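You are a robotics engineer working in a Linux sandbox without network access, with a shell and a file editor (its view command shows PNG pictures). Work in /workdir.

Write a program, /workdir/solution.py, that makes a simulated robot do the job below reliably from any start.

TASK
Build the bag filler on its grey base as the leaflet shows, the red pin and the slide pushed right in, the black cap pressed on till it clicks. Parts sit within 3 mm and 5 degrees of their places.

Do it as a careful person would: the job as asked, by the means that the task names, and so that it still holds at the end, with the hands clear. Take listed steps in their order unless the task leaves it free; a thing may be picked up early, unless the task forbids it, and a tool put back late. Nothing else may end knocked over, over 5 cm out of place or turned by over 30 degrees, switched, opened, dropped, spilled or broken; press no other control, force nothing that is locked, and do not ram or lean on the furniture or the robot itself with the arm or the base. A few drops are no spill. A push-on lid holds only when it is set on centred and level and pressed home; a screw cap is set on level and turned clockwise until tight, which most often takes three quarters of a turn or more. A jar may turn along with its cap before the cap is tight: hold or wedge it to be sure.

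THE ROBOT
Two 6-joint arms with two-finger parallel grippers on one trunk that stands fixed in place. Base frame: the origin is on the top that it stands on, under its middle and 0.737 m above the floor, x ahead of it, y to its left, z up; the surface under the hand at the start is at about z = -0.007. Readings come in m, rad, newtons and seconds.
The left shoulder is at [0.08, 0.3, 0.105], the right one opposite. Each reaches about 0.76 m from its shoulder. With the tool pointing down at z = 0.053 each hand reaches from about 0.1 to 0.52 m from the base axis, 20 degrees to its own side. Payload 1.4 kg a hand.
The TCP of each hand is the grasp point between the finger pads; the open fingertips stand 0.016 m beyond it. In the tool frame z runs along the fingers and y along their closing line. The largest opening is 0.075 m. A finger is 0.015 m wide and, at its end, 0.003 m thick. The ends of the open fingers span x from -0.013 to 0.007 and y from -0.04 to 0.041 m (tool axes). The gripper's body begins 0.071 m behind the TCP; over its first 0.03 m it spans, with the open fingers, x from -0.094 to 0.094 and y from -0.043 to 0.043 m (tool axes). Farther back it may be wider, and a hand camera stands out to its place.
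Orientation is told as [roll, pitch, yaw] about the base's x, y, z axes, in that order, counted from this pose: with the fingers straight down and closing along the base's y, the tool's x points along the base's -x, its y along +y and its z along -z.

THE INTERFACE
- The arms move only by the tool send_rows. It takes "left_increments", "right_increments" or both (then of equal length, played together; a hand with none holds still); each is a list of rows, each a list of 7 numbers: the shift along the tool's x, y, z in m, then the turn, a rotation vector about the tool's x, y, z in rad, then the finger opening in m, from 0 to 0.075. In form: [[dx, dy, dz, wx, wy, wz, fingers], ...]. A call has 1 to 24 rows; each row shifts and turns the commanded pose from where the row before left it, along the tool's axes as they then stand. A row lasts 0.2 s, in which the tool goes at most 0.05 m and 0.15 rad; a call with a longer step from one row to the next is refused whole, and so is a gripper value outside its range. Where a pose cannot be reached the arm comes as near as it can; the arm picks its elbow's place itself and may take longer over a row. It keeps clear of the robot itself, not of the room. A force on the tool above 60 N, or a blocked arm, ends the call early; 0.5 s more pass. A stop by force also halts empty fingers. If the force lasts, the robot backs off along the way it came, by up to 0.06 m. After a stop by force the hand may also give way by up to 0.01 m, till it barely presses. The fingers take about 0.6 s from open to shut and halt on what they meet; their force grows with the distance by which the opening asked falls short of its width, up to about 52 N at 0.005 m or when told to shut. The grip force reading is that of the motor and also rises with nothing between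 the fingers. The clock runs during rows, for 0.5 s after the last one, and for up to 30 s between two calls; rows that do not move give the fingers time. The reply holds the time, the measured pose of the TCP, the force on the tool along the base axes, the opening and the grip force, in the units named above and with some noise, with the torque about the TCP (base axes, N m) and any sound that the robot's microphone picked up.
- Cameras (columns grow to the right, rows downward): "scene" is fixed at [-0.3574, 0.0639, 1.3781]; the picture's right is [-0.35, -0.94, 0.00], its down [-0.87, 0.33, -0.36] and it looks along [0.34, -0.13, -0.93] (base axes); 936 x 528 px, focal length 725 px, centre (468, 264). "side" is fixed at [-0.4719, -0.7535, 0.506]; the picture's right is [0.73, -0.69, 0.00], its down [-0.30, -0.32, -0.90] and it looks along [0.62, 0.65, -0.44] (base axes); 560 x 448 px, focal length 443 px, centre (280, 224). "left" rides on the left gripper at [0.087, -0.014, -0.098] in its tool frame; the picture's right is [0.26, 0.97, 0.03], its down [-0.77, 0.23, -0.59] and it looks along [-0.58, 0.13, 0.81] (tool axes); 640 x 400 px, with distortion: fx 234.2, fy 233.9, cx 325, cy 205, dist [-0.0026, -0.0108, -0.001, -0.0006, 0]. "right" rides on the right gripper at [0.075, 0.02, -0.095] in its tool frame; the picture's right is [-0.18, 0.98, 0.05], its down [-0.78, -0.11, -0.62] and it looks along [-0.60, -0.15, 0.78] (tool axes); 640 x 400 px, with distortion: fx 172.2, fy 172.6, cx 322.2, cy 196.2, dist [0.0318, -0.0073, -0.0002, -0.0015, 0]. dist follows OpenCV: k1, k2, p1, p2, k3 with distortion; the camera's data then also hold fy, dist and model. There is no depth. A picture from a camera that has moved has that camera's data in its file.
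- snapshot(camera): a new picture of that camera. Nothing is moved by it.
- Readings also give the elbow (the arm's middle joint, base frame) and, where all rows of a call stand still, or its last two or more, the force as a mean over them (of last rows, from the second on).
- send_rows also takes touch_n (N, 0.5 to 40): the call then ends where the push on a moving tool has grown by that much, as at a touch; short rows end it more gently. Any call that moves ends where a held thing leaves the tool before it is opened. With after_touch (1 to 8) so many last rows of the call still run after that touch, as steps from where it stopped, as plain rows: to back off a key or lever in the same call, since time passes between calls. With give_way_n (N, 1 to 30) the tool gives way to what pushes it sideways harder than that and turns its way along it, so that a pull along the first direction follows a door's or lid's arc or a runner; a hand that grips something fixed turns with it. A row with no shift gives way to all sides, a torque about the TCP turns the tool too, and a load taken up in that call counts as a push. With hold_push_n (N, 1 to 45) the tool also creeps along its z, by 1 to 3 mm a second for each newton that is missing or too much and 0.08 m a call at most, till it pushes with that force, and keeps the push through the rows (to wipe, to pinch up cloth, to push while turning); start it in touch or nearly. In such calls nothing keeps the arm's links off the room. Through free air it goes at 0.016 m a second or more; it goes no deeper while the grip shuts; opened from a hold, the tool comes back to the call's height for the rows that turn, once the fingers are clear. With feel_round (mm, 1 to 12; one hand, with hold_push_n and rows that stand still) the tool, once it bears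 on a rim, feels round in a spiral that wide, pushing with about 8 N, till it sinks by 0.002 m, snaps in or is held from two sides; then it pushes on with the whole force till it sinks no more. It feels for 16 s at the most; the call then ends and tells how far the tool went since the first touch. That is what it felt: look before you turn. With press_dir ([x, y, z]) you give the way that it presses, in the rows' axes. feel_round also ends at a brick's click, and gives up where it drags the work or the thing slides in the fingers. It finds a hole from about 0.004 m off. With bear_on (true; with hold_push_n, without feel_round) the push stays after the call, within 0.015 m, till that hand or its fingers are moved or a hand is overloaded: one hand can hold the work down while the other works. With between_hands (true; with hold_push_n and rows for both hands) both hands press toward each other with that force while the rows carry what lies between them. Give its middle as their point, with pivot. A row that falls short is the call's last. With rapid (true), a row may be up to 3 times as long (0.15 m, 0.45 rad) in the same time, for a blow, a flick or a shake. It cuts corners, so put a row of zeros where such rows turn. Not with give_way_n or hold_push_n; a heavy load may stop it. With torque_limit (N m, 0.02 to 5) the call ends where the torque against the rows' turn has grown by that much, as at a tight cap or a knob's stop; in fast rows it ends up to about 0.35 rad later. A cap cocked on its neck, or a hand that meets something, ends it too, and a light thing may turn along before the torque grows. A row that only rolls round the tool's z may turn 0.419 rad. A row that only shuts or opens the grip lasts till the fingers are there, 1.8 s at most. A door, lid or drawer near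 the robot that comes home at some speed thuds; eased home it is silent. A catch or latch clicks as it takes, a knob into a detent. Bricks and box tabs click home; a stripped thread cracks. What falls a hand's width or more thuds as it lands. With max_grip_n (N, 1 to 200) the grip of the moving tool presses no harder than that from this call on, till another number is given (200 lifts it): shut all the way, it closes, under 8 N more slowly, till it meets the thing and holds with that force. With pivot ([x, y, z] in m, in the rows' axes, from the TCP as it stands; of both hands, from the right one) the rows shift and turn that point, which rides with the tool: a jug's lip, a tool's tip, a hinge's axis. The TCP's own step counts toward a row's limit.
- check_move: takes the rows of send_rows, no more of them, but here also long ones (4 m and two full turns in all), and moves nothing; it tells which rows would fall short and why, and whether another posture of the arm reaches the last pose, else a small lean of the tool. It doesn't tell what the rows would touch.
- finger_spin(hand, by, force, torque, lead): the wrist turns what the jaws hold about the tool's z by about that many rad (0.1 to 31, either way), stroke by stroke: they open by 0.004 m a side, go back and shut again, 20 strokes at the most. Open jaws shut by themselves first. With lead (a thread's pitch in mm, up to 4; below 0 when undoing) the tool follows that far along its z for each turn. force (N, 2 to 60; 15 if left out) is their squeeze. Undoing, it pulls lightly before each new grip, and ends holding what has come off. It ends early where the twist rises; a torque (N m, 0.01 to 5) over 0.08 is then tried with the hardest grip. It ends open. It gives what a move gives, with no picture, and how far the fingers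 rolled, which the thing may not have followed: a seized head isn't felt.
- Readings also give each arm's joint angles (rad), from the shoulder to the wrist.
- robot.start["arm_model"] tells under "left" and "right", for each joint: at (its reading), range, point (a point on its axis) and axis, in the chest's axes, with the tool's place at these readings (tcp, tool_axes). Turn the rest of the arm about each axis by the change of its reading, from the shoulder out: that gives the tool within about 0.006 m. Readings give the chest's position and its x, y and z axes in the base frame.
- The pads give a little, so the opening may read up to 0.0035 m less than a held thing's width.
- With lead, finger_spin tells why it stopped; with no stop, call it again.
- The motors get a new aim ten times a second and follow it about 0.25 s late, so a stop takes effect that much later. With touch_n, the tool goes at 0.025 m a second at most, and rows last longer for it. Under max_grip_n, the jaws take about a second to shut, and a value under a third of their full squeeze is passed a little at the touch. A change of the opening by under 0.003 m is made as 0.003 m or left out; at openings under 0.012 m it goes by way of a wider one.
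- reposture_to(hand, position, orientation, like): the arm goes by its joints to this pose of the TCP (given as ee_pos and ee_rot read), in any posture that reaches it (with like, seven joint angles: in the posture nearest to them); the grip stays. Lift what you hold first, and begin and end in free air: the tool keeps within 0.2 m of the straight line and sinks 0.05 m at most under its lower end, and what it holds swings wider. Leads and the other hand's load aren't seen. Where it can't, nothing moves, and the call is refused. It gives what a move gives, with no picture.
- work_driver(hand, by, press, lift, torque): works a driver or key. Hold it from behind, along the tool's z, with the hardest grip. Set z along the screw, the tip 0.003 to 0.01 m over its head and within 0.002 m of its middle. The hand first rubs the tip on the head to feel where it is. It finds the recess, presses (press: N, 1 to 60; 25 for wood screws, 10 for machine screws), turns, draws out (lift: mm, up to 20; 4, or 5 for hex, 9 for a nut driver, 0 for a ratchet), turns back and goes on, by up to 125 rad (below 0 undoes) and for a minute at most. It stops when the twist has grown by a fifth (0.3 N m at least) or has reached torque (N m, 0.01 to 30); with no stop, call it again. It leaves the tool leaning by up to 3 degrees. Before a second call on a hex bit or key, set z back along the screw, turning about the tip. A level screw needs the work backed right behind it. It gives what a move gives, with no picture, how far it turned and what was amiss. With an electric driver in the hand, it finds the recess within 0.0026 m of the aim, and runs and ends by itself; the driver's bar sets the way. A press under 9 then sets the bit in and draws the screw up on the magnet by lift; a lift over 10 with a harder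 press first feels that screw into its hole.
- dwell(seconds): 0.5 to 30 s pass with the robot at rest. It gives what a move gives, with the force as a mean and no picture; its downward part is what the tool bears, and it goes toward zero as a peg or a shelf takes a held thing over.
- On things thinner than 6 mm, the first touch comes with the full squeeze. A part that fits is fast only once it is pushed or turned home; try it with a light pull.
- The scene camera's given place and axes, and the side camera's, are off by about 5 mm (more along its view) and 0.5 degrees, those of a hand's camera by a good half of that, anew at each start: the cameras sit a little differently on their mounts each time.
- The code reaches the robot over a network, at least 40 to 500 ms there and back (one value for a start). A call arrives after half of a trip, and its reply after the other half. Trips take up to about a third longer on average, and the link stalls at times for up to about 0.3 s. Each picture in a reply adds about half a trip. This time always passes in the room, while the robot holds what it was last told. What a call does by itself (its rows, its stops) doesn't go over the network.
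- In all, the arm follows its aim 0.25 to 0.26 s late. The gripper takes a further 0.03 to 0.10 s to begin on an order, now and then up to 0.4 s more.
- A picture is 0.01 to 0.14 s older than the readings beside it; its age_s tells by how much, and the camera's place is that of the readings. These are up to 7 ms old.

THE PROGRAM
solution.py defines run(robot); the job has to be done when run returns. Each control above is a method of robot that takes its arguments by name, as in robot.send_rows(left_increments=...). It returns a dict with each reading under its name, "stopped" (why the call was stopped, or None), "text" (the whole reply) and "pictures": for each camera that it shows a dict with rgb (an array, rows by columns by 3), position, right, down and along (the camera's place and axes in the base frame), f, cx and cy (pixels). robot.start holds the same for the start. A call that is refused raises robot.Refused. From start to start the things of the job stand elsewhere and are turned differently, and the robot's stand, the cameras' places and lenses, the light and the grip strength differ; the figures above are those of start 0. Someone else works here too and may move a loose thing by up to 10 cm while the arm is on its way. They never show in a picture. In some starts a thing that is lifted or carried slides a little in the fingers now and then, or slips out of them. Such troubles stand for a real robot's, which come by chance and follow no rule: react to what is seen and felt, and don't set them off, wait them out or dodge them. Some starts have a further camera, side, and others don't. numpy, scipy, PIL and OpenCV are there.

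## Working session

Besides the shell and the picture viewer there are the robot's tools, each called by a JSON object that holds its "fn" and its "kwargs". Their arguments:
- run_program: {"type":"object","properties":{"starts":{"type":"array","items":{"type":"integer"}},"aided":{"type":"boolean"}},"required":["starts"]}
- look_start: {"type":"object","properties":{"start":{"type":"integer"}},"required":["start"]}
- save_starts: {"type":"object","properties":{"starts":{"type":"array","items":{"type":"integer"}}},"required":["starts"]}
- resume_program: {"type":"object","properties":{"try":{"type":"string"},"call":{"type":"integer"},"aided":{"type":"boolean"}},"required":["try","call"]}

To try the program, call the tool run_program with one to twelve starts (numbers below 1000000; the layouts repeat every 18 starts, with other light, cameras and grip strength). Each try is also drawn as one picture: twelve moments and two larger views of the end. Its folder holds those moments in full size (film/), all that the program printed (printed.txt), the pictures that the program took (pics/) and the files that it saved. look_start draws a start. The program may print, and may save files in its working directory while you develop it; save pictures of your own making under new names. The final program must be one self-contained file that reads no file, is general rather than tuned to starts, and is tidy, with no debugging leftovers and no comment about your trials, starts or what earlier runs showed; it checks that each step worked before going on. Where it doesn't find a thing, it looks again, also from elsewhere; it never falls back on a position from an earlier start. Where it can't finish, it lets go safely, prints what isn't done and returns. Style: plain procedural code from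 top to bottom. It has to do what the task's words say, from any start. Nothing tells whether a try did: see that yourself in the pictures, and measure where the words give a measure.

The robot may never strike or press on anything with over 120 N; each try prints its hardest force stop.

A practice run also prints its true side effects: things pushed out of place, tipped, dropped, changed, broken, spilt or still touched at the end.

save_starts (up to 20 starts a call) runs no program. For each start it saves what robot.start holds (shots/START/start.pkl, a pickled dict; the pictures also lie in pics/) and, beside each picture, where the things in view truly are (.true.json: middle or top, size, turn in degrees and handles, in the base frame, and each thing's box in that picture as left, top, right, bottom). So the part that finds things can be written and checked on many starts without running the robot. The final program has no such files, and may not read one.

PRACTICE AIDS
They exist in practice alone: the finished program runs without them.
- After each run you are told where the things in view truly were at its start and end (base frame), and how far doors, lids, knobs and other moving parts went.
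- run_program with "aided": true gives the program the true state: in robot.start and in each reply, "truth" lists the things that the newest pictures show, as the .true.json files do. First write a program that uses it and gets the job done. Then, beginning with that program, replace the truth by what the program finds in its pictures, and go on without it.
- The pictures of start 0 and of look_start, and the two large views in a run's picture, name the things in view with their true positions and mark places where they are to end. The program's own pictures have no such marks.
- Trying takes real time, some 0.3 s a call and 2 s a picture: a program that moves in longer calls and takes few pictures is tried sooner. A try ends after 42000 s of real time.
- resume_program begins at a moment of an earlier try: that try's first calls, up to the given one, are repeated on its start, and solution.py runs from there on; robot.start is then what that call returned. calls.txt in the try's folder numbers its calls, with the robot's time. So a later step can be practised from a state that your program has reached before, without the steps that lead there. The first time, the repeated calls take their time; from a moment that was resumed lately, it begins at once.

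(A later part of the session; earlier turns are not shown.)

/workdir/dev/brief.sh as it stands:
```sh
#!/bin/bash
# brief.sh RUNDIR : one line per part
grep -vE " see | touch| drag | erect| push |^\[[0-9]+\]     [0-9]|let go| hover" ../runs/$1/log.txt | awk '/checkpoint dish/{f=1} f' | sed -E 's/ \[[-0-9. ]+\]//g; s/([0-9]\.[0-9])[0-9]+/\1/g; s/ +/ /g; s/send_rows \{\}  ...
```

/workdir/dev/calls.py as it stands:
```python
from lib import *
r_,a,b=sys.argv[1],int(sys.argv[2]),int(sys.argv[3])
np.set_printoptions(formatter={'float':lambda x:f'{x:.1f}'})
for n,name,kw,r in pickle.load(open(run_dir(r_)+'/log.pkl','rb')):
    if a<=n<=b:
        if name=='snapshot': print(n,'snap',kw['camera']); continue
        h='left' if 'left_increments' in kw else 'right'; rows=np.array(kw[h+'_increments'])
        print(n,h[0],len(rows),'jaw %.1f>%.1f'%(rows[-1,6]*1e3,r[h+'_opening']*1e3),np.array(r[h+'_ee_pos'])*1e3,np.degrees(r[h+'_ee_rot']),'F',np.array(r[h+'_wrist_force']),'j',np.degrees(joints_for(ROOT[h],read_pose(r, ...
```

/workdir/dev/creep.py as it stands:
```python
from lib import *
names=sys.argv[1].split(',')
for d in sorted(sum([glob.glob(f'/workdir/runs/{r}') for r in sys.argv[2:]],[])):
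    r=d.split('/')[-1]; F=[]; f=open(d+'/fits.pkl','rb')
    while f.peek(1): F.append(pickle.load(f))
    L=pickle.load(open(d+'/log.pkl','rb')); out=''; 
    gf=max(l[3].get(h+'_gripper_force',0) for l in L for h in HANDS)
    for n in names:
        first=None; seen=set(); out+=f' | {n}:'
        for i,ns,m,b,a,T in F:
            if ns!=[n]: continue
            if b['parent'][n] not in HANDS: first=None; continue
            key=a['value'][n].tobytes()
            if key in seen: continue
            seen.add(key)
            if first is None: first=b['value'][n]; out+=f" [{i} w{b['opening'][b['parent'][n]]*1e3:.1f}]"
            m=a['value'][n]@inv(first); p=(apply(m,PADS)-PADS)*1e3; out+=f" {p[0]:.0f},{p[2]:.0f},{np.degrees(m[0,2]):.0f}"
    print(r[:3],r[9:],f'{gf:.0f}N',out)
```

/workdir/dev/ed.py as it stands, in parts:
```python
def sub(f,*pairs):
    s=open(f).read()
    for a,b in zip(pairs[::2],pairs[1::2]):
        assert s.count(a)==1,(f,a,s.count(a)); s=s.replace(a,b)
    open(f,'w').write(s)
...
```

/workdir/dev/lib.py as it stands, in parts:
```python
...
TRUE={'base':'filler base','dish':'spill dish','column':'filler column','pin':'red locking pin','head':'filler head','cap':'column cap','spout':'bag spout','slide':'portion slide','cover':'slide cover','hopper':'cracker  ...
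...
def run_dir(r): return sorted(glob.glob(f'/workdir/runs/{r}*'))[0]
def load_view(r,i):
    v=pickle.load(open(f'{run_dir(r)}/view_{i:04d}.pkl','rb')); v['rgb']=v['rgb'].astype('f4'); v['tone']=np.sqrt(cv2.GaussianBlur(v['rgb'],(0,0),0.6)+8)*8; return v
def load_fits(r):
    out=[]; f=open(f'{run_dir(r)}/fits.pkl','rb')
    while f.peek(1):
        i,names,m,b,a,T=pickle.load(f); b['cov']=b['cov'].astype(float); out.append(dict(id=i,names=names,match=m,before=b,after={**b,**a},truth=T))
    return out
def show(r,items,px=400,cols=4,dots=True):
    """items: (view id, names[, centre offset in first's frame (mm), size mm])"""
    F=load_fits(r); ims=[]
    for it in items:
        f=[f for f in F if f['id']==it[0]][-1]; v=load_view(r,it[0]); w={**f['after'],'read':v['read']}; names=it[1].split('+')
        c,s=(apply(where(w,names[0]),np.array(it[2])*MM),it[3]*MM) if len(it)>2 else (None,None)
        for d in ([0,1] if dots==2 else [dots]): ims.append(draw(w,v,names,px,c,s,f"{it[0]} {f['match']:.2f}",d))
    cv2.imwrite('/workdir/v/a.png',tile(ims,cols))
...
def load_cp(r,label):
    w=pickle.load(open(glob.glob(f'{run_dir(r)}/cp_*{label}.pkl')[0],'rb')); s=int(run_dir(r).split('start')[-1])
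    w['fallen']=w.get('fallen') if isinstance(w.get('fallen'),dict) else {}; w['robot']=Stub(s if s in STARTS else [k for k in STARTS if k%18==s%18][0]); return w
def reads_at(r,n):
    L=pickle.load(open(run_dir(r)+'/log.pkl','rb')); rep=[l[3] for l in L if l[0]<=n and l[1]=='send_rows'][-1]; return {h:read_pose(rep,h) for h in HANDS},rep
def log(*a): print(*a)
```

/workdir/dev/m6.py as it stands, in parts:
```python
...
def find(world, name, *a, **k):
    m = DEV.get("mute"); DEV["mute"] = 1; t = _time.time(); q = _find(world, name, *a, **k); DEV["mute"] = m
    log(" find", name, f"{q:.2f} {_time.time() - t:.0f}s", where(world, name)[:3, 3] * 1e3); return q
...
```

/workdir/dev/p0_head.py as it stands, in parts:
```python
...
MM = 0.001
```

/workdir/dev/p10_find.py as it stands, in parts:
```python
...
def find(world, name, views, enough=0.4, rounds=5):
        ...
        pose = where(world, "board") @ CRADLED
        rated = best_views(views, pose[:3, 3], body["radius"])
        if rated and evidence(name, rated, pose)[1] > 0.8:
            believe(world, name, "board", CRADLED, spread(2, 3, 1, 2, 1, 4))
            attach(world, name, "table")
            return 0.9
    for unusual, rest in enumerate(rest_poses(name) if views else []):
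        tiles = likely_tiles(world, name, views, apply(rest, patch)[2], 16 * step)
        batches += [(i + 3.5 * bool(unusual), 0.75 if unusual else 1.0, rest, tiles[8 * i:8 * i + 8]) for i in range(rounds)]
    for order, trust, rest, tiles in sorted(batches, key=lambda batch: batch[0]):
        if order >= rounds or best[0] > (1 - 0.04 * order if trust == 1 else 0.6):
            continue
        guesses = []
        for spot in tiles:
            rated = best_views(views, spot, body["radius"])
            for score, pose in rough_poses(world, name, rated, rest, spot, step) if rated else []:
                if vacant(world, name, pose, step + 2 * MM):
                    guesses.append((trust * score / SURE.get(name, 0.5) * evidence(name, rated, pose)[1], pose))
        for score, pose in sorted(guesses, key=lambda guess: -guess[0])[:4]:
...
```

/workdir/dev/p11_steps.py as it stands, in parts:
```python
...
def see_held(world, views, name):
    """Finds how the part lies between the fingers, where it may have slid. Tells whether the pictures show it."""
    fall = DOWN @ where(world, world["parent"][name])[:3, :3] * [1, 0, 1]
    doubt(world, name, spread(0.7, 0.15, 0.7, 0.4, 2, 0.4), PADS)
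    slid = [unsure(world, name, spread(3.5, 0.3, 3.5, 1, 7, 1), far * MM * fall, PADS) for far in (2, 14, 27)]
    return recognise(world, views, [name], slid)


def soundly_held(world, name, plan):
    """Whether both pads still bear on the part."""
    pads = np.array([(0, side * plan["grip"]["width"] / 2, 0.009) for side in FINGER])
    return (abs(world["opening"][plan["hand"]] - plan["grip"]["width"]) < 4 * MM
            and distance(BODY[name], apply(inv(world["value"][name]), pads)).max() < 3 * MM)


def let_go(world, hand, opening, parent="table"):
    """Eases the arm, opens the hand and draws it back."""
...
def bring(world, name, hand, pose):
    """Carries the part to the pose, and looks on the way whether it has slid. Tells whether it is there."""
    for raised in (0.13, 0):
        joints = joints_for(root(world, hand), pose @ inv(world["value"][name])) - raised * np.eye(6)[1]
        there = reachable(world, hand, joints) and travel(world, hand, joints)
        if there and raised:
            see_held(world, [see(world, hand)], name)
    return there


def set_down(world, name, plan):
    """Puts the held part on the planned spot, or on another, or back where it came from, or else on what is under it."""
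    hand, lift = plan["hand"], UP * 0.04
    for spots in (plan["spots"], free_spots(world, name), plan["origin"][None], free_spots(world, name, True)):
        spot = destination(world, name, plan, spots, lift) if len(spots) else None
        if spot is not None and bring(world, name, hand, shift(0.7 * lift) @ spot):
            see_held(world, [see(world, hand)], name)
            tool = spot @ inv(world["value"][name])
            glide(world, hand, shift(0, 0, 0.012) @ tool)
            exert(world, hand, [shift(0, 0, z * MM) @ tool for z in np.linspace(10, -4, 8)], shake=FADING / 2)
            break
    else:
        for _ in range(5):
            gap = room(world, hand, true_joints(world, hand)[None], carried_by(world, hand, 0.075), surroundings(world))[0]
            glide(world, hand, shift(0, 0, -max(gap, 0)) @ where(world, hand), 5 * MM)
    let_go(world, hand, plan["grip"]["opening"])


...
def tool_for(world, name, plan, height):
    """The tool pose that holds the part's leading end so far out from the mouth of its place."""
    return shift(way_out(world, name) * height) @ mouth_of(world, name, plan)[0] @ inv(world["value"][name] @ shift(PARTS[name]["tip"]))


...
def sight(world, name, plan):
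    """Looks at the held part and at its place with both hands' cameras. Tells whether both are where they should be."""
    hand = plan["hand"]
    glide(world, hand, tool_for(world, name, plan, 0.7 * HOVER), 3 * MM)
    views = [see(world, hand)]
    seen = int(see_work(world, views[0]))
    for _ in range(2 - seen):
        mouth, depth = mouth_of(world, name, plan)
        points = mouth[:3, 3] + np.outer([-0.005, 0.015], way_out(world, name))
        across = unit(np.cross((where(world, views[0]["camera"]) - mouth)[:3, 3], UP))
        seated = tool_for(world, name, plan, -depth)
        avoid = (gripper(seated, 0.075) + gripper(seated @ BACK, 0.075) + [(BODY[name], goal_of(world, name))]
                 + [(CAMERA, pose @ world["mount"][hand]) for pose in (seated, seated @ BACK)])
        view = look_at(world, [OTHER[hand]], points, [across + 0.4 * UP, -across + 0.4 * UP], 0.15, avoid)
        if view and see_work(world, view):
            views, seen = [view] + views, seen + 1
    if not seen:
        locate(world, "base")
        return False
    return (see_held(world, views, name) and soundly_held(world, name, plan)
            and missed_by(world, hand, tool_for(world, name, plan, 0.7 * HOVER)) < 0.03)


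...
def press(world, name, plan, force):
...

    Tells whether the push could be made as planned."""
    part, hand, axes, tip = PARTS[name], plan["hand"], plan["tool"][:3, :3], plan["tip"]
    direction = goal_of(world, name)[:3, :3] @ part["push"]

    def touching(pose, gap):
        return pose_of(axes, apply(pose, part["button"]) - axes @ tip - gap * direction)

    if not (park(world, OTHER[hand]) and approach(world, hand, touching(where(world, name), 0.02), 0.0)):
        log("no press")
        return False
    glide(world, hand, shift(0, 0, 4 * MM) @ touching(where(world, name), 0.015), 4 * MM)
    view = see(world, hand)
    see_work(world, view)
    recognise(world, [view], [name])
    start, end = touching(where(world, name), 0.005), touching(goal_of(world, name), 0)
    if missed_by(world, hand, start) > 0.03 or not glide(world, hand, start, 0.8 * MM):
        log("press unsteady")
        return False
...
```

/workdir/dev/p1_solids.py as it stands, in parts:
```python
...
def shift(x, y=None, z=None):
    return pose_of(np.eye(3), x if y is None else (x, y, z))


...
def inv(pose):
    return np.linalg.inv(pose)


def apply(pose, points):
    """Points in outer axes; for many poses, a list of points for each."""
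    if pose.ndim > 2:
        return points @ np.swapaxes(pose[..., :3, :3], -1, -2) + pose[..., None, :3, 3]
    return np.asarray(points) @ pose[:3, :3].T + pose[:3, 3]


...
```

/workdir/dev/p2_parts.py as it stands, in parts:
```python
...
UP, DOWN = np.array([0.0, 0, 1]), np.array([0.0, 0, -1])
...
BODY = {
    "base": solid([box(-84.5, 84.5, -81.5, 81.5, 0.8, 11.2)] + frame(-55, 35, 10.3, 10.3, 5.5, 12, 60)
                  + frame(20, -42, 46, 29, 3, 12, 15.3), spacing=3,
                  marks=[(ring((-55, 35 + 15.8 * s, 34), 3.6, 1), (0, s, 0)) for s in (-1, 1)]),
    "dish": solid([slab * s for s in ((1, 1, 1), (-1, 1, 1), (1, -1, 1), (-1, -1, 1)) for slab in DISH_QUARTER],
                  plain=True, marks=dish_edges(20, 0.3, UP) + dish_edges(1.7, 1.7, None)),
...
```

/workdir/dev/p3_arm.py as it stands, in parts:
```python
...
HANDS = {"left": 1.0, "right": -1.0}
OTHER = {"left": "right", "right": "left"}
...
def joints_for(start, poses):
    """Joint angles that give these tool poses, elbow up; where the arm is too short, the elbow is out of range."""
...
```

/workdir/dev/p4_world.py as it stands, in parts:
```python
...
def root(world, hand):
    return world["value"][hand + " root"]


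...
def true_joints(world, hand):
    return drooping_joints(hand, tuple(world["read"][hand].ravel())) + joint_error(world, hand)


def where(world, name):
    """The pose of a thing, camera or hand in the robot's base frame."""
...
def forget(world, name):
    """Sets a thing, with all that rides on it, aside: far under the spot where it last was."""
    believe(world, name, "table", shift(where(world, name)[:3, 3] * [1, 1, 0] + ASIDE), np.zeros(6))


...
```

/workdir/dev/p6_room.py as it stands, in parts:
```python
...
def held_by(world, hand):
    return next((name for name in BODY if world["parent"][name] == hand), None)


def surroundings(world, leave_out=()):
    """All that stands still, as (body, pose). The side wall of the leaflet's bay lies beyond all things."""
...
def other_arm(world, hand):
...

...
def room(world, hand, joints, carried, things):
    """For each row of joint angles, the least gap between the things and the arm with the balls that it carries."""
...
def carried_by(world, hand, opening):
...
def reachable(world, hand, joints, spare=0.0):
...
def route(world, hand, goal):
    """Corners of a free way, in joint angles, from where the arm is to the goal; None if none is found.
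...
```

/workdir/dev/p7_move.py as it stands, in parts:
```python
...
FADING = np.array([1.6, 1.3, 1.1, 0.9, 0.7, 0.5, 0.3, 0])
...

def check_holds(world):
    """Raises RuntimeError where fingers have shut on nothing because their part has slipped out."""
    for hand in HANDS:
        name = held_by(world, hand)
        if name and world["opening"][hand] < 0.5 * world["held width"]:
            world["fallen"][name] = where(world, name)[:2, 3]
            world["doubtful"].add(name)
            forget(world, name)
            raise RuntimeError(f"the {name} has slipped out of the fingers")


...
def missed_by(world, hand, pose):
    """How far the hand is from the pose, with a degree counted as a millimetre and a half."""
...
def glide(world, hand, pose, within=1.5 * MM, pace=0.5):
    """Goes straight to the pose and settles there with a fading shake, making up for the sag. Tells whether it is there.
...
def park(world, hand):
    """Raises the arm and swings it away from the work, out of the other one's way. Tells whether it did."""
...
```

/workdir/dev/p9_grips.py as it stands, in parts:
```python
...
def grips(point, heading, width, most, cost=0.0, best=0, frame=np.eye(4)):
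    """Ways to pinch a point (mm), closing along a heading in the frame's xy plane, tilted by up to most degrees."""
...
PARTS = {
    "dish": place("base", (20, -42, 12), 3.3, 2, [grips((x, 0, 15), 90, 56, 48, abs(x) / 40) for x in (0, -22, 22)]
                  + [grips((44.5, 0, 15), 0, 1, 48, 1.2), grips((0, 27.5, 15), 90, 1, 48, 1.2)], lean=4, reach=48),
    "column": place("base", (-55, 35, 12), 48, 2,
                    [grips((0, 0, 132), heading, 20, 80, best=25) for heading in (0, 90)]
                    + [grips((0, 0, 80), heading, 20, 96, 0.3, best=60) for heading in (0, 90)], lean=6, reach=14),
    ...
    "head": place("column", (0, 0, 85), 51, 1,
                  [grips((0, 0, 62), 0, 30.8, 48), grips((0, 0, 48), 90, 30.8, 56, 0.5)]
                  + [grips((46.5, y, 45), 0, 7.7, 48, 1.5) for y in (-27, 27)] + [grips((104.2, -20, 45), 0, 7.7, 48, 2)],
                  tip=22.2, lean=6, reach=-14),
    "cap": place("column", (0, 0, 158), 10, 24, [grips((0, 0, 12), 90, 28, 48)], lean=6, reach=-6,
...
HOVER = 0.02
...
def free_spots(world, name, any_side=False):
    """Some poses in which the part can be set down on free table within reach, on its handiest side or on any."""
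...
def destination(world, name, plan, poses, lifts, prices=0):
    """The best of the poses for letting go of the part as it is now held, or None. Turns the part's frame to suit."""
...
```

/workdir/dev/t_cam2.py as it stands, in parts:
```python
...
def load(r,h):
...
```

```bash
cd /workdir/dev; python3 slides.py '025*' '026*' '028*' '029*' | cut -c1-260; python3 creep.py head '025*' '026*' '028*' '029*' | cut -c1-200; grep -h -E "^\[[0-9]+\] head (left|right)" ../runs/02[5689]*/log.txt | awk '{print $8,$9,$10}' | sort | uniq -c | sort -rn | head -12
```

```text
025 0  pin[130] -2,3,-2; pin[135] 4,-7,0;
025 1 
025 8 
026 11  dish[197] -3,3,-21;
026 13  pin[125] -7,7,2; pin[181] 4,-5,5;
026 15 
026 16  slide[399] 4,5,-1;
026 17  dish[60] -2,6,-3;
026 5  pin[135] 2,-3,-1;
026 9  pin[188] -7,9,-7; pin[190] -0,-4,6;
028 1  dish[56] 2,6,-1;
028 10  dish[95] 0,9,1;
028 11  dish[70] 2,13,1;
028 14 
028 15  dish[81] 0,8,-0; pin[204] 1,1,-8; pin[269] 2,-3,-3; pin[290] -2,-2,16; pin[310] 0,-3,-4; pin[312] -3,4,7; slide[529] 9,9,-3;
028 24  dish[56] -2,2,-1;
028 3  dish[90] -3,3,-1; dish[127] -0,4,1; column[227] 13,21,0; pin[263] -4,4,2; pin[313] 4,-6,1; head[361] 1,1,-5; head[384] 0,3,-24; head[388] -0,3,-20; slide[538] 3,4,0;
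028 4  dish[134] 6,23,-6;
029 10  pin[197] -6,3,12; pin[289] 1,-1,5; head[363] 2,4,-2;
029 11  dish[73] -5,9,-4; pin[231] 5,-6,1;
029 15 
029 20  column[154] -4,1,-5; column[178] 15,22,1;
029 25  dish[66] -2,12,-0; column[179] -7,13,2; pin[500] 5,-8,13;
029 3  dish[54] -6,25,-2; pin[171] -8,7,10; pin[196] -2,3,-1; head[255] 2,3,-4; head[290] 1,1,4; cap[351] 3,-4,0;
025 0 53N  | head: [179 w30.4] -1,-0,0 -1,-0,0 -0,-1,-0
025 1 55N  | head: [200 w30.4] -0,0,-1 -0,0,-1 -0,0,-1
025 8 54N  | head: [170 w30.7] 1,0,1 1,0,0 0,0,0
026 11 51N  | head:
026 13 60N  | head: [243 w30.6] 0,-0,-4 0,0,-4 0,0,-4 [269 w30.0] -0,-0,0 -0,-0,0 -0,-0,-0
026 15 51N  | head:
026 16 60N  | head: [244 w30.4] -0,-0,0 -0,-0,0 -0,-0,0
026 17 52N  | head: [233 w30.5] 0,-1,0 1,-1,-0 0,-1,3 [261 w30.0] -0,-0,-0 -1,-0,0 -1,0,1
026 5 58N  | head: [179 w30.6] 0,-0,-0 0,-1,-0 0,-0,-0 0,-0,-0
026 9 55N  | head: [159 w30.6] -1,-1,-0 -1,-1,0 -1,-1,0 [262 w30.3] -0,0,-0 -0,0,-0 -0,0,-0
028 1 55N  | head: [201 w30.4] 0,-1,-1 0,-0,-1 0,-0,-1
028 10 59N  | head:
028 11 51N  | head:
028 14 60N  | head: [223 w7.6] -0,-0,-0 -0,-0,0 -0,-0,0
028 15 52N  | head: [178 w30.4] -0,-0,0 -0,-0,0 [360 w8.0] -0,0,0 [382 w7.6] -0,0,-0 [404 w7.6] -0,-0,-0 -0,-0,-0 -0,0,0
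028 24 52N  | head: [220 w30.4] -0,-1,-0 [245 w30.4] 0,-1,-0 0,-0,-1 0,-1,-1 [271 w30.0] -0,-0,-0 -0,-0,-0 -1,-0,0
028 3 56N  | head: [353 w30.4] 0,0,-1 0,0,-2 1,1,-7 1,1,-8 [384 w30.7] 0,3,-24 -1,6,-41 [413 w7.7] 0,-0,-1 0,-0,-1 -0,-1,0
028 4 54N  | head: [308 w30.7] 0,-1,0 0,-1,0 0,-1,0 [334 w30.4] -0,-0,0 -0,-0,0 -1,-0,0
029 10 59N  | head: [335 w30.4] 0,-0,0 0,-0,-0 0,-0,-0 [361 w30.1] 0,-1,-0 2,3,-2 2,3,-3
029 11 51N  | head: [276 w30.4] 0,-1,-0 0,-1,-0 0,-1,-0
029 15 51N  | head: [219 w30.4] -1,0,0 -1,0,0 -1,0,0
029 20 52N  | head: [249 w30.5] 0,0,0 0,0,0 0,0,0 [364 w30.0] -0,0,-0 -0,0,-0 -0,0,0
029 25 53N  | head: [550 w30.2] -1,-1,0 -1,-1,0 -1,-1,0
029 3 56N  | head: [247 w30.4] 0,0,-0 0,0,-0 2,3,-5 [288 w7.7] 0,0,-0 1,1,4 1,1,5
      9 [25.2 -0.0 64.6]
      4 [32.9 0.0 60.6]
      3 [30.9 -0.0 44.8]
      2 [17.1 0.0 67.6]
      2 [13.2 -0.0 54.1]
      2 [0.9 46.5 60.5]
      2 [0.0 104.2 57.2]
      1 [6.7 0.0 55.5]
      1 [6.7 -0.0 55.5]
      1 [43.0 46.5 38.1]
      1 [38.4 46.5 43.8]
      1 [35.7 -0.0 40.1]
```

```bash
cd /workdir/dev; awk -F'[][]' '$2>=352 && $2<=384' ../runs/029_start10/log.txt | cut -c1-150; python3 calls.py 029_start10 368 384 | cut -c1-200; sed -n '/^def room/,$p' p6_room.py
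```

```text
[354]  see l354 head 72 72 moved [-0.5 1.4 0.5 0.3 0.4 0.1] err [2.1 0.2 0.1] yaw -0.1 tilt 14.9/15
[356]  see l356 head 73 73 moved [-0.2 0.1 0.2 0.1 0.1 0.0] err [2.0 0.3 0.2] yaw -0.0 tilt 14.8/15
[361]  see l361 head 71 71 71 30 moved [0.0 -0.0 0.6 0.1 -0.0 -0.1] err [1.9 0.0 0.5] yaw 0.2 tilt 14.8/14
[363]  see l363 head 41 76 77 40 moved [3.2 2.4 -3.3 2.0 -2.5 0.3] err [1.4 2.1 0.2] yaw -0.1 tilt 11.8/12
[367]  see l367 base+++ 76 76 76 moved [0.6 -0.2 0.0 0.0 -0.0 -0.1] err [-1.0 0.6 -0.9] yaw -0.6 tilt 0.2/0
[369]  see r369 base+++ 73 73 73 moved [0.1 -0.4 0.1 -0.0 -0.0 0.1] err [-1.0 0.2 -0.9] yaw -0.5 tilt 0.2/0
[369]  see r369,l367 head 73/74 75/74 75/75 29/34 moved [0.4 -0.0 -0.3 0.0 -0.3 0.3] err [0.0 1.2 -1.0] yaw -0.4 tilt 0.7/0
[369] grip won't do False
[369] set down
[381]  see l381 head 34 32 NOT SEEN [0.0 0.0 0.0 0.0 0.0 0.0] err [-1.7 4.2 43.3] yaw -0.4 tilt 1.2/1
[382]  find head 0.00 31s [358.7 343.0 -5005.3]
368 r 10 jaw 75.0>75.0 [302.0 189.9 239.7] [3.1 -76.3 78.7] F [-0.7 -0.8 2.0] j [57 14  5 -3 24 -6] 
369 snap right
370 l 9 jaw 0.0>30.1 [358.6 339.7 228.8] [-4.1 -23.4 -0.6] F [0.1 1.2 -2.4] j [11 -1 -9 77 -9 11] 
371 l 9 jaw 0.0>30.1 [358.4 340.5 223.0] [-4.1 -23.4 -0.5] F [-0.2 0.0 -3.5] j [11 -1 -7 75 -9 11] 
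372 l 9 jaw 0.0>30.1 [359.2 339.9 222.2] [-4.1 -23.6 -0.6] F [0.7 0.2 -2.3] j [11 -1 -6 75 -9 10] 
373 l 9 jaw 0.0>30.1 [359.1 339.7 222.1] [-4.1 -23.7 -0.6] F [1.6 0.1 -2.3] j [11 -1 -6 75 -9 10] 
374 l 9 jaw 0.0>30.1 [358.5 339.6 221.6] [-4.1 -23.8 -0.7] F [-2.5 0.3 -6.7] j [11 -2 -6 75 -9 11] 
375 l 2 jaw 0.0>30.1 [359.5 342.2 214.5] [-3.4 -22.2 -1.0] F [0.5 -0.4 -1.8] j [11  0 -6 75 -8 11] 
376 l 1 jaw 52.8>53.1 [359.4 342.6 214.5] [-3.2 -22.2 -1.1] F [-0.1 0.8 0.7] j [11  0 -6 75 -8 11] 
377 l 11 jaw 52.8>53.1 [344.6 349.9 249.3] [-2.1 -20.1 -1.3] F [1.4 -0.3 0.9] j [ 12   2 -17  86  -7  12] 
378 snap scene
379 l 2 jaw 52.8>53.1 [316.9 279.7 245.9] [7.7 -22.0 -5.9] F [2.6 1.4 3.2] j [-10  -7  -7  82   9  -4] 
380 l 1 jaw 75.0>75.0 [317.2 279.5 246.0] [7.6 -22.1 -5.7] F [1.2 -0.2 2.2] j [-10  -7  -7  82   9  -4] 
381 snap left
382 snap scene
383 l 3 jaw 75.0>75.0 [301.7 316.5 146.5] [-6.2 -15.6 14.8] F [2.3 -0.5 0.4] j [  8 -12  20  66  -4  -6] 
384 snap left
def room(world, hand, joints, carried, things):
    """For each row of joint angles, the least gap between the things and the arm with the balls that it carries."""
    links, sets = link_poses(root(world, hand), joints), {**LINK_BALLS, -1: carried}
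    points = np.concatenate([apply(links[i], some[:, :3]) for i, some in sets.items()], 1)
    radii = np.concatenate([some[:, 3] for some in sets.values()])
    return np.minimum(gaps(things, points, radii), shoulder_room(world, hand, joints, carried))


def carried_by(world, hand, opening):
    carried, held = hand_balls(world, hand, opening), held_by(world, hand)
    if held:
        carried = np.vstack([carried, balls(0, apply(world["value"][held], BODY[held]["skin"]) / MM)])
    return carried


def reachable(world, hand, joints, spare=0.0):
    return joint_room(joints - joint_error(world, hand)) > spare


def densely(start, end, step=0.02):
    return np.linspace(start, end, int(np.abs(end - start).max() / step) + 2)


def shortest_way(nodes, passable):
    """The nodes along the shortest passable way from the first node to the second one, or None."""
    lengths, checked = np.linalg.norm((nodes[:, None] - nodes) * [1, 1, 1, 0.6, 0.6, 0.3], axis=2) ** 1.3 + 0.1, set()
    for _ in range(120):
        before, way = dijkstra(lengths, indices=1, return_predecessors=True)[1], [0]
        while before[way[-1]] >= 0:
            way.append(before[way[-1]])
        if way[-1] != 1:
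            break
        for a, b in zip(way, way[1:]):
            if (a, b) not in checked and not passable(densely(nodes[a], nodes[b], 0.04)[1:]).all():
                lengths[a, b] = lengths[b, a] = np.inf
                break
            checked.add((a, b))
        else:
            return nodes[way]
    return None


def route(world, hand, goal):
    """Corners of a free way, in joint angles, from where the arm is to the goal; None if none is found.

    The way may be as tight as its ends are, and has to widen with the distance from them."""
    ends = np.array([true_joints(world, hand), goal])
    carried, things = carried_by(world, hand, world["opening"][hand]), surroundings(world) + other_arm(world, hand)
    tight, low = room(world, hand, ends, carried, things), headroom(world, hand, ends, carried)

    def free(joints):
        offsets = tool_pose(root(world, hand), joints)[:, None] - tool_pose(root(world, hand), ends)
        wider = slope * np.linalg.norm(offsets * [0.07, 0.07, 0.07, 1], axis=(2, 3))
        gap, height = (np.maximum(tight, 0) + wider).min(1), (low + 2 * wider).min(1)
        return ((room(world, hand, joints, carried, things) > np.minimum(gap - 2.5 * MM, 0.018))
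                & (headroom(world, hand, joints, carried) > np.minimum(height - 2.5 * MM, 0.038)))

    for width, slope in ((0.5, 0.25), (1.0, 0.15), (1.5, 0.06)) if tight[1] > -2.5 * MM else ():
        if free(densely(*ends, 0.04)[1:]).all():
            return ends
        share = np.clip(world["dice"].uniform(-0.4, 1.4, (160, 1)), 0, 1)
        detour = world["dice"].normal([0, -0.3, -0.15, 0.1, 0, 0], [0.2, 0.3, 0.3, 0.3, 0.2, 0.2], (160, 6))
        nodes = ends[0] + share * (ends[1] - ends[0]) + width * detour * world["dice"].uniform(0.3, 1, (160, 1))
        nodes = nodes[reachable(world, hand, nodes, 0.05)]
        corners = shortest_way(np.vstack([ends, nodes[free(nodes)]]), free)
        if corners is not None:
            return corners
    return None
```

```bash
cd /workdir/dev; export OMP_NUM_THREADS=1 OPENBLAS_NUM_THREADS=1; cat > t.py <<'E'
from lib import *
import lib
r='029_start10'; w=load_cp(r,'head'); F=load_fits(r); f=[f for f in F if f['id']==369][-1]
w.update({k:v for k,v in f['after'].items()}); w['read'],rep=reads_at(r,369); w['failed']={h:[] for h in HANDS}
print(w['parent']['head'],w['opening'])
g=[g for g in PARTS['head']['grips'] if abs(g['opening']-0.0528)<1e-4][0]; plan={'grip':{**g,'hand':'left'},'hand':'left'}
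for anyside in (False,True):
    s=free_spots(w,'head',anyside); d=destination(w,'head',plan,s,UP*.04); print(len(s),None if d is None else d[:3,3])
    if d is not None:
        for raised in(.13,0):
            j=joints_for(root(w,'left'),shift(0,0,.028)@d@inv(w['value']['head']))-raised*np.eye(6)[1]
            ends=np.array([true_joints(w,'left'),j]); c=carried_by(w,'left',.03)
            print(reachable(w,'left',j),route(w,'left',j) is not None,room(w,'left',ends,c,surroundings(w))*1e3,room(w,'left',ends,c,other_arm(w,'left'))*1e3)
E
python3 t.py
```

```text
left {'left': 0.0301, 'right': 0.075}
77 [ 0.27 -0.03 -0.01]
True False [ 6.66 40.28] [ 33.96 -73.92]
True False [ 6.66 28.  ] [ 33.96 -88.52]
1040 [ 0.31 -0.06 -0.01]
True False [ 6.66 31.71] [ 33.96 -91.94]
True False [ 6.66 21.66] [ 33.96 -80.32]
```

```bash
cd /workdir/dev; awk -F'[][]' '$2>=745 && $2<=790' ../runs/029_start25/log.txt | grep -v "base+" | cut -c1-150; python3 calls.py 029_start25 758 768 | cut -c1-120;  ./brief.sh 029_start20 | grep -E "lid:" | cut -c1-700; python3 - <<'E'
from lib import *
show('029_start25',[(754,'slide'),(759,'slide'),(770,'slide')],400,3)
E
```

```text
[745] DROP slide [-4.9 -33.2 67.6]
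[746]     send_rows {} heard: thud
[747] the slide has slipped out of the fingers
[752]  find slide 0.77 2s [316.2 154.3 11.4]
[754]  see l754 slide 68 68 moved [-0.3 0.4 1.1 0.3 0.0 0.0] err [0.2 0.3 18.0] yaw 0.1 tilt 4.9/175
[754] slide left cost 2.5 spots 0 [-33.2 -0.0 58.9] [-0.0 0.4 -0.9] [-1.0 -0.0 0.0]
[758]  see l758 slide 72 73 moved [-0.2 0.2 0.5 0.2 0.2 -0.1] err [0.1 0.4 18.4] yaw -0.0 tilt 5.2/175
[760]  see l760 slide 66 66 moved [-0.1 0.1 0.2 0.1 0.1 -0.0] err [0.1 0.5 18.5] yaw -0.0 tilt 5.3/175
[770]  see l770 slide 68 67 moved [-0.0 0.0 0.1 0.1 -0.1 -0.0] err [0.0 0.5 18.7] yaw -0.0 tilt 5.2/175
[770] slide left cost 4.8 spots 0 [-39.9 -0.0 53.8] [-0.0 0.3 -1.0] [-1.0 -0.0 0.0]
[774]  see l774 slide 71 71 moved [-0.0 0.1 0.1 0.0 0.0 0.0] err [-0.0 0.5 18.8] yaw -0.0 tilt 5.2/175
[776]  see l776 slide 66 68 moved [-0.1 0.1 0.2 0.1 0.0 -0.0] err [-0.1 0.5 19.0] yaw -0.0 tilt 5.3/175
[785]  see l785 slide 66 66 moved [0.0 0.0 0.1 0.0 -0.0 -0.0] err [-0.1 0.5 19.0] yaw -0.1 tilt 5.3/175
[785] slide left cost 5.6 spots 1 [-4.6 51.0 40.7] [-0.1 0.0 -1.0] [0.0 1.0 0.0]
[789]  see l789 slide 72 73 moved [-0.1 0.1 0.4 0.2 -0.1 0.0] err [-0.2 0.6 19.5] yaw -0.0 tilt 5.3/175
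758 snap left
759 l 10 jaw 39.6>39.8 [266.0 173.1 83.2] [-1.7 -20.5 -23.1] F [-0.5 0.2 -1.0] j [-31 -16  38  48   1  -7] 
760 snap left
761 l 10 jaw 39.6>39.8 [273.1 171.1 63.4] [-1.4 -20.6 -23.0] F [-0.1 0.4 0.5] j [-31 -13  40  42   1  -7] 
762 l 9 jaw 39.6>39.8 [272.2 169.8 61.1] [-1.5 -20.4 -23.2] F [1.0 -0.4 -0.5] j [-31 -13  41  42   1  -7] 
763 l 1 jaw 0.0>0.0 [272.1 169.8 61.0] [-1.5 -20.4 -23.2] F [-0.8 0.5 -0.9] j [-31 -13  41  42   1  -7] 
764 l 2 jaw 0.0>0.0 [272.0 169.7 60.8] [-1.5 -20.4 -23.2] F [-1.5 2.0 -0.3] j [-31 -13  41  42   1  -7] 
765 l 1 jaw 39.6>40.0 [272.4 169.6 61.0] [-1.5 -20.5 -23.2] F [0.2 0.4 0.4] j [-31 -13  41  42   1  -7] 
766 l 11 jaw 39.6>40.0 [258.3 176.0 103.2] [-1.7 -20.4 -23.3] F [0.8 -0.7 0.7] j [-31 -18  35  53   1  -8] 
767 snap scene
768 l 6 jaw 39.6>40.0 [267.7 148.4 103.8] [26.8 -9.3 -40.6] F [-0.2 2.7 -1.6] j [-52   2  21  64  28 -13] 
[622] lid: [626] lid right 2.1; [638] DROP lid; [639] heard: thud; [640] the lid has slipped out of the fingers; [645] find lid 0.8 2s; [647] lid right 2.1; [664] lid right 2.5; [673] lid right 2.4; [689] lid right 3.7; [707] lid right 3.8; [723] lid right 4.6; [739] lid right 5.0; [748] lid right 5.8; [764] lid right 6.3 spots 1; [783] lid right 6.6; [802] lid right 6.3 spots 1; Traceback (most recent call last):
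  File "<stdin>", line 2, in <module>
  File "/workdir/dev/lib.py", line 68, in show
    f=[f for f in F if f['id']==it[0]][-1]; v=load_view(r,it[0]); w={**f['after'],'read':v['read']}; names=it[1].split('+')
      ~~~~~~~~~~~~~~~~~~~~~~~~~~~~~~~~^^^^
IndexError: list index out of range
```

```bash
cd /workdir/dev; awk -F'[][]' '$2>=638 && $2<=690' ../runs/029_start20/log.txt | grep -v "base+" | cut -c1-150; python3 calls.py 029_start20 652 660 | cut -c1-120; python3 - <<'E'
from lib import *
show('029_start25',[(754,'slide'),(758,'slide')],400,2); a=cv2.imread('/workdir/v/a.png')
show('029_start20',[(647,'lid'),(664,'lid')],400,2); b=cv2.imread('/workdir/v/a.png'); cv2.imwrite('/workdir/v/a.png',np.hstack([a,b]))
E
cat t_find.py | cut -c1-250
```

```text
[638] DROP lid [70.5 -59.1 62.7]
[639]     send_rows {} heard: thud
[640] the lid has slipped out of the fingers
[645]  find lid 0.86 2s [501.4 -97.8 7.3]
[647]  see r647 lid 53 65 moved [-0.7 -1.8 -0.5 5.1 -3.3 0.0] err [0.3 -2.7 10.8] yaw -26.1 tilt 0.4/180
[647] lid right cost 2.1 spots 0 [14.1 0.0 24.9] [0.6 0.0 -0.8] [0.0 1.0 0.0]
[652]  see r652 lid 54 58 moved [0.9 0.4 0.8 0.7 -1.2 -0.4] err [1.0 -2.6 11.6] yaw 3.5 tilt 1.6/180
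[654]  see r654 lid 51 58 moved [12.3 4.6 -0.8 0.0 -0.5 -0.6] err [13.2 2.0 10.9] yaw 2.9 tilt 2.1/180
[664]  see r664 lid 50 57 moved [-11.7 -3.4 -2.2 -2.8 -7.4 -0.1] err [-0.2 -0.7 8.5] yaw 3.3 tilt 9.3/180
[664] lid right cost 2.5 spots 0 [14.1 0.0 24.9] [0.6 0.0 -0.8] [0.0 1.0 0.0]
[668]  see r668 lid 41 42 NOT SEEN [0.0 0.0 0.0 0.0 0.0 0.0] err [0.0 -0.9 8.5] yaw -27.2 tilt 9.3/180
[673]  see r673 lid 53 60 moved [-0.8 0.4 2.2 2.4 8.0 -2.4] err [1.2 -1.0 10.9] yaw -29.5 tilt 1.2/180
[673] lid right cost 2.4 spots 0 [14.1 0.0 24.9] [0.6 0.0 -0.8] [0.0 1.0 0.0]
[677]  see r677 lid 56 62 moved [11.0 -10.8 -0.4 -0.9 -0.4 -1.0] err [11.8 -11.0 10.5] yaw 29.5 tilt 1.7/180
[679]  see r679 lid 54 56 moved [-1.3 0.4 0.4 -0.2 -0.1 1.1] err [10.4 -10.5 11.0] yaw 30.6 tilt 1.8/180
[689]  see r689 lid 43 60 moved [-7.8 6.2 0.3 0.8 -0.8 -0.4] err [2.4 -3.6 11.2] yaw 30.1 tilt 2.4/180
[689] lid right cost 3.7 spots 0 [14.1 0.0 24.9] [0.6 0.0 -0.8] [0.0 1.0 0.0]
652 snap right
653 r 9 jaw 42.0>42.0 [486.2 -112.1 44.4] [5.0 -38.8 25.8] F [1.0 -0.1 -0.1] j [21 21 14 17  8 -3] 
654 snap right
655 r 11 jaw 42.0>42.0 [513.1 -98.3 32.3] [4.3 -40.2 25.7] F [-0.1 0.7 1.3] j [22 28  8 14  7 -3] 
656 r 9 jaw 42.0>42.0 [514.1 -97.1 31.5] [4.2 -40.4 25.9] F [2.1 1.4 1.0] j [22 28  8 14  7 -3] 
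657 r 10 jaw 42.0>42.0 [514.1 -97.0 30.8] [4.2 -40.4 25.8] F [1.8 0.5 2.8] j [22 28  8 14  7 -3] 
658 r 10 jaw 42.0>42.0 [512.2 -98.6 31.3] [4.8 -40.0 25.6] F [-0.3 0.7 0.8] j [22 28  8 14  7 -3] 
659 r 2 jaw 42.0>42.0 [513.1 -97.5 32.5] [4.8 -40.3 25.6] F [-1.3 -0.6 0.0] j [22 28  8 14  7 -3] 
660 r 11 jaw 42.0>42.0 [485.5 -111.5 65.8] [4.7 -40.3 25.8] F [-1.0 0.2 -0.5] j [22 19 13 18  7 -3] 
import lib
from lib import *
def errs(w,n,T):
    t=T.get(n)
    if not t: return None
    p=where(w,n); d=(apply(p,BODY[n]['middle'])-t['centre'])*1e3; k=360/symmetry(n); ax=p[:3,0]
    return np.linalg.norm(d),((np.degrees(np.arctan2(ax[1],ax[0]))-t['yaw']+k/2)%k-k/2 if k>20 and t['tilt']<45 else 0),np.degrees(np.arccos(np.clip(p[2,2],-1,1)))-t['tilt']
good=lambda e: e is None or (e[0]<38 and abs(e[1])<10 and abs(e[2])<10)
TR=[]; _t=lib.try_pose; _r=lib.rough_poses; K=[0]
def tp(w,n,r,p,s):
    q,f=_t(w,n,r,p,s)
    if q: e=errs(f,n,CUR); TR.append((q,good(e),f'{q:.2f}(#{K[0]} v{len(r)}{"~" if e and e[0]<30 and not good(e) else ""})'))
    return q,f
def rp(*a): K[0]+=1; return _r(*a)
lib.try_pose=tp; lib.rough_poses=rp
def one(s):
    global CUR
    out=[]; r,V,T=load_survey(s); CUR=T; w=new_world(r)
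    for h in HANDS: fit_fingers(w,{**view_of(r.start['pictures'][h]),'camera':h+' camera'},h)
    def go(n,views,tag,**k):
        TR.clear(); K[0]=0; t=time.time(); ok=find(w,n,views,**k); e=errs(w,n,T) if ok else None
        out.append((n+tag,s,time.time()-t,'miss' if not ok else 'ok' if good(e) else f'WRONG{np.round(e)}',*[max([x for x in TR if x[1]==g],default=(0,0,'-')) for g in (True,False)]))
    half=[i for i,v in enumerate(V) if v['camera'][0]=='s'][3]+1
    for k,(a,b,names) in enumerate(((0,half,'board leaflet'),(half,99,'board leaflet base hopper lid spout slide head cover dish column cap pin'))):
        for n in ('hopper','spout','lid','head','base'):
            if not known(w,n): go(n,V[:b],'/s'+str(k),enough=.8,rounds=1)
        for v in V[a:b]:
            if v['camera'][0]!='s': recognise(w,[v],[n for n in BODY if known(w,n)])
        for n in names.split():
            if not known(w,n): go(n,V[:b],'' if k else '/s',enough=.45 if k else .9)
    pickle.dump({k:v for k,v in w.items() if k!='robot'},open(f'/tmp/b{s}.pkl','wb'))
    return out
def report(R):
    for n in dict.fromkeys(r[0] for r in R):
        A=[r for r in R if r[0]==n]; print(f'{n:9} t{np.mean([r[2] for r in A]):.0f} true',' '.join(f'{r[4][0]*100:.0f}' for r in A),'| false',' '.join(f'{r[5][0]*100:.0f}'+'~'*('~' in r[5][2]) for r in A))
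        for r in A:
            if r[3]!='ok' and (r[3]!='miss' or '/s' not in n): print('      ',r[1],r[3],r[4][2],r[5][2])
if __name__=='__main__':
    from multiprocessing import Pool
    cv2.setNumThreads(1); S=list(map(int,sys.argv[1:])) or [0,1,2,4,5,24,7,8,9,10,11,13,15,17]; print(S)
    with Pool(2) as p: report(sum(p.map(one,S,1),[]))
```

View /workdir/v/a.png

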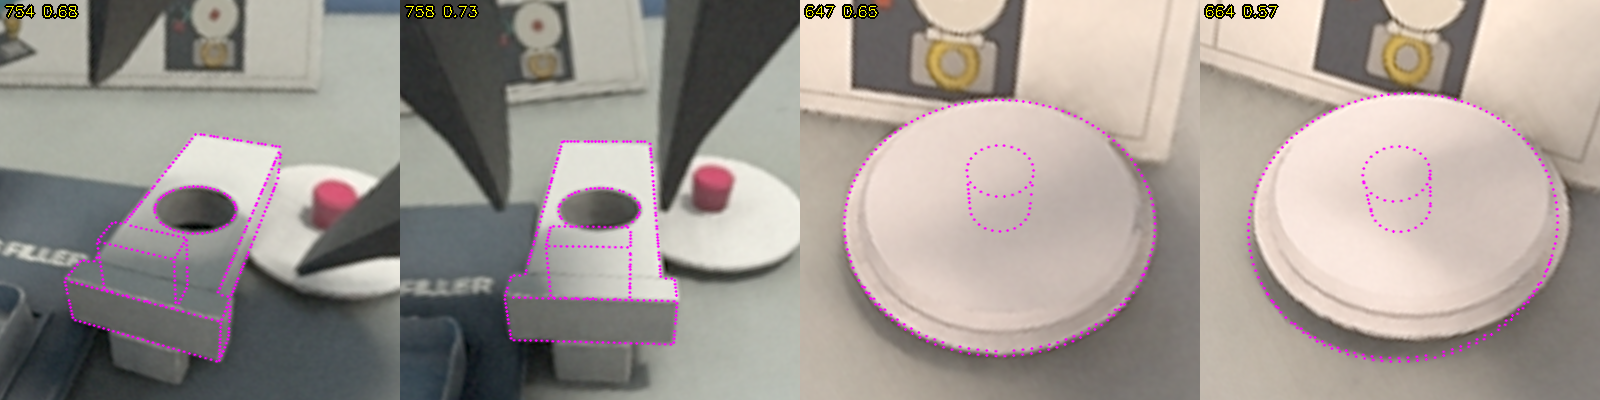

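```bash
cd /workdir/dev; mkdir -p bak11 && cp p*.py m6.py bak11/; export OMP_NUM_THREADS=1 OPENBLAS_NUM_THREADS=1; python3 - <<'E'
from ed import *
sub('p10_find.py','''        batches += [(i + 3.5 * bool(unusual), 0.75 if unusual else 1.0, rest, tiles[8 * i:8 * i + 8]) for i in range(rounds)]
''','''        later, trust = (0, 1.0) if not unusual else (0.5, 0.92) if name in world["fallen"] else (3.5, 0.75)
        batches += [(i + later, trust, rest, tiles[8 * i:8 * i + 8]) for i in range(2 if unusual else rounds)]
''','if trust == 1 else 0.6','if trust > 0.9 else 0.6')
sub('p9_grips.py','''                  [grips((0, 0, 62), 0, 30.8, 48), grips((0, 0, 48), 90, 30.8, 56, 0.5)]
                  + [grips((46.5, y, 45), 0, 7.7, 48, 1.5) for y in (-27, 27)] + [grips((104.2, -20, 45), 0, 7.7, 48, 2)],
''','''                  [grips((0, 0, 62), 0, 30.8, 48, 1.5), grips((0, 0, 48), 90, 30.8, 56, 2)]
                  + [grips((x, y, 45), 0, 7.7, 48, cost) for x, y, cost in ((46.5, -27, 0), (46.5, 27, 1), (104.2, -20, 0.5))],
''')
sub('p7_move.py','''def check_holds(world):
    """Raises RuntimeError where fingers have shut on nothing because their part has slipped out."""
    for hand in HANDS:
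        name = held_by(world, hand)
        if name and world["opening"][hand] < 0.5 * world["held width"]:
            world["fallen"][name] = where(world, name)[:2, 3]
            world["doubtful"].add(name)
            forget(world, name)
            raise RuntimeError(f"the {name} has slipped out of the fingers")
''','''def lose(world, name, how):
    """Notes where a part has left the fingers against the plan, and breaks off the work on it with a RuntimeError."""
    world["fallen"][name] = where(world, name)[:2, 3]
    world["doubtful"].add(name)
    forget(world, name)
    raise RuntimeError(f"the {name} {how}")


def check_holds(world):
    for hand in HANDS:
        if held_by(world, hand) and world["opening"][hand] < 0.5 * world["held width"]:
            lose(world, held_by(world, hand), "has slipped out of the fingers")
''')
sub('p11_steps.py','''    for raised in (0.13, 0):
        joints = joints_for(root(world, hand), pose @ inv''','''    park(world, OTHER[hand])
    for raised in (0.13, 0):
        joints = joints_for(root(world, hand), pose @ inv''',
'''shake=FADING / 2)
            break
    else:
        for _ in range(5):
            gap = room(world, hand, true_joints(world, hand)[None], carried_by(world, hand, 0.075), surroundings(world))[0]
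            glide(world, hand, shift(0, 0, -max(gap, 0)) @ where(world, hand), 5 * MM)
    let_go(world, hand, plan["grip"]["opening"])
''','''shake=FADING / 2)
            return let_go(world, hand, plan["grip"]["opening"])
    for _ in range(5):
        gap = room(world, hand, true_joints(world, hand)[None], carried_by(world, hand, 0.075), surroundings(world))[0]
        glide(world, hand, shift(0, 0, -max(gap, 0)) @ where(world, hand), 5 * MM)
    let_go(world, hand, plan["grip"]["opening"])
    lose(world, name, "had to be set down where it was")
''',
'''    return (see_held(world, views, name) and soundly_held(world, name, plan)
            and missed_by(world, hand, tool_for(world, name, plan, 0.7 * HOVER)) < 0.03)
''','''    return see_held(world, views, name) and missed_by(world, hand, tool_for(world, name, plan, 0.7 * HOVER)) < 0.03
''')
E
cat > t.py <<'E'
from lib import *
for r,n,c,vs in (('029_start25','slide',752,(751,752)),('029_start20','lid',645,(644,645)),('029_start11','cover',510,(509,510)),('029_start11','slide',440,(439,440)),('029_start11','dish',62,(61,62)),('029_start15','dish',62,(61,62)),('029_start11','cap',337,(336,337))):
    w=load_cp(r,n); F=load_fits(r); f=[f for f in F if f['id']<c][-1]
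    w.update({k:v for k,v in f['after'].items()}); L=open(run_dir(r)+'/log.txt').read(); k=int(re.findall(r'\[(\d+)\] the %s has'%n,L)[0])
    w['read'],rep=reads_at(r,k); w['fallen'][n]=where(w,n)[:2,3]; forget(w,n); w['read'],rep=reads_at(r,c); w['opening']={h:rep[h+'_opening'] for h in HANDS}
    V=[load_view(r,i) for i in vs]; t=time.time(); q=find(w,n,V); p=where(w,n)
    print(r,n,f'{q:.2f} {time.time()-t:.0f}s',apply(p,BODY[n]['middle'])*1e3,np.degrees(np.arccos(p[2,2])))
E
python3 t.py
```

```text
029_start25 slide 0.86 11s [321.16 153.47  12.97] 174.6006110324726
029_start20 lid 1.05 2s [501.96 -97.35  12.57] 179.81700876140448
029_start11 cover 0.53 30s [ 186.13 -105.1    16.57] 154.81611601134523
029_start11 slide 1.34 3s [ 258.84 -385.4    13.92] 1.2503093834227672
029_start11 dish 0.99 3s [439.09 -13.86   7.52] 178.95863159095288
029_start15 dish 0.53 19s [251.78 123.78  38.63] 89.97075313391596
029_start11 cap 1.00 1s [240.22 209.65   3.16] 153.97066369435018
```

```bash
cd /workdir/dev; cat t_plan.py | cut -c1-260
```

```text
from lib import *
def one(s):
    w=true_world(s); out=[]; t0=time.time()
    for n in PARTS:
        txt=''
        for k in range(4):
            m,p=plan_step(w,n)
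            if not np.isfinite(p['cost']): txt+='NONE'; p=None; break
            if m!=n: txt+=f"[{m} {p['cost']:.1f}]"
            z=p['grip']['pose'][:3,2]
            txt+=f"{p['hand'][0]}{np.degrees(np.arccos(abs(z[2]))):.0f}"+(f":{p['cost']:.1f}" if not len(p['spots']) else '>')
            if not len(p['spots']): break
            w['value'][m]=inv(where(w,'table'))@p['spots'][0]
        if p and PARTS[n]['force']:
            believe(w,n,p['hand'],inv(p['grip']['pose']),spread(1,1,1,1,1,1)); e=destination(w,n,p,*entries(w,n)); sh=inv(goal_of(w,n))@e
            believe(w,n,PARTS[n]['parent'],PARTS[n]['pose']@sh,spread(1,1,1,1,1,1)); r=min([plan_press(w,h,n) for h in HANDS],key=lambda r:r['cost']); c,ax=r['cost'],r['tool']
            txt+=f" s{np.linalg.norm(sh[:3,3])*1e3:.0f}"*(n=='pin')+f" p{c:.1f}"+(f"/{np.degrees(np.arccos(-ax[2,2])):.0f}" if n=='cap' else '')
        believe(w,n,PARTS[n]['parent'],PARTS[n]['pose'],spread(1,1,1,1,1,1)); w['built'].append(n); out.append(txt)
    return f'{s%18:2d} '+' | '.join(out)+f' {time.time()-t0:.0f}s'
from multiprocessing import Pool
print(*PARTS)
with Pool(2) as p:
    for l in p.imap(one,list(map(int,sys.argv[1:])) or LAYOUTS): print(l,flush=True)
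```

```bash
cd /workdir/dev; cat >> lib.py <<'E'
def truth_at(r,c,n):
    out=None
    for k,name,kw,rep in pickle.load(open(run_dir(r)+'/log.pkl','rb')):
        if k<=c and rep.get('truth'):
            for t in (rep['truth']['things'] if isinstance(rep['truth'],dict) else rep['truth']):
                if t['name']==TRUE[n]: out=(t['centre'],t['tilt'],t['yaw'])
    return out
E
python3 - <<'E'
from lib import *
for r,n,c in (('029_start11','dish',62),('029_start15','dish',62),('029_start11','cap',337)): print(truth_at(r,c,n))
E
export OMP_NUM_THREADS=1 OPENBLAS_NUM_THREADS=1; sed 's/    for n in PARTS:/    for n in list(PARTS)[:4]:\n        if n!="head": believe(w,n,PARTS[n]["parent"],PARTS[n]["pose"],spread(1,1,1,1,1,1)); w["built"].append(n); continue/; s/txt+=f"{p\[.hand.\]\[0\]}/txt+=f" {np.round(apply(p[\x27grip\x27][\x27pose\x27],PADS)[:2]*1e3)}{p[\x27hand\x27][0]}/' t_plan.py > t_head.py; python3 t_head.py
```

```text
([0.444, -0.011, 0.002], 0, -96.0)
([0.32, 0.069, 0.021], 0, -20.0)
([0.242, 0.211, 0.007], 0, -129.0)
dish column pin head cap spout slide cover hopper lid
 0  [104. -20.]l32:3.1 1s
 1  [ 46. -27.]l24:1.7 1s
 2  [ 46. -27.]l24:1.5 1s
 3  [ 46. -27.]l24:1.3 1s
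 4  [ 46. -27.]l8> [ 46. -27.]l24:1.1 11s
 5  [0. 0.]l32:4.5 1s
 6  [ 46. -27.]l24> [ 46. -27.]l24:1.6 10s
 7  [ 46. -27.]l24:1.0 1s
 8  [ 46. -27.]l40:2.1 1s
 9  [ 46. -27.]l0> [ 46. -27.]l24:1.8 4s
10  [ 46. -27.]l8> [ 46. -27.]l24:1.1 7s
11  [0. 0.]l32:4.4 1s
12  [ 46. -27.]l24:1.5 1s
13  [104. -20.]l0> [ 46. -27.]l24:1.3 7s
14  [ 46. -27.]l8> [ 46. -27.]l24:1.1 8s
15  [ 46. -27.]l24:1.6 1s
16  [ 46. -27.]l24:0.9 1s
17  [ 46. -27.]l16> [ 46. -27.]l24:1.1 5s
```

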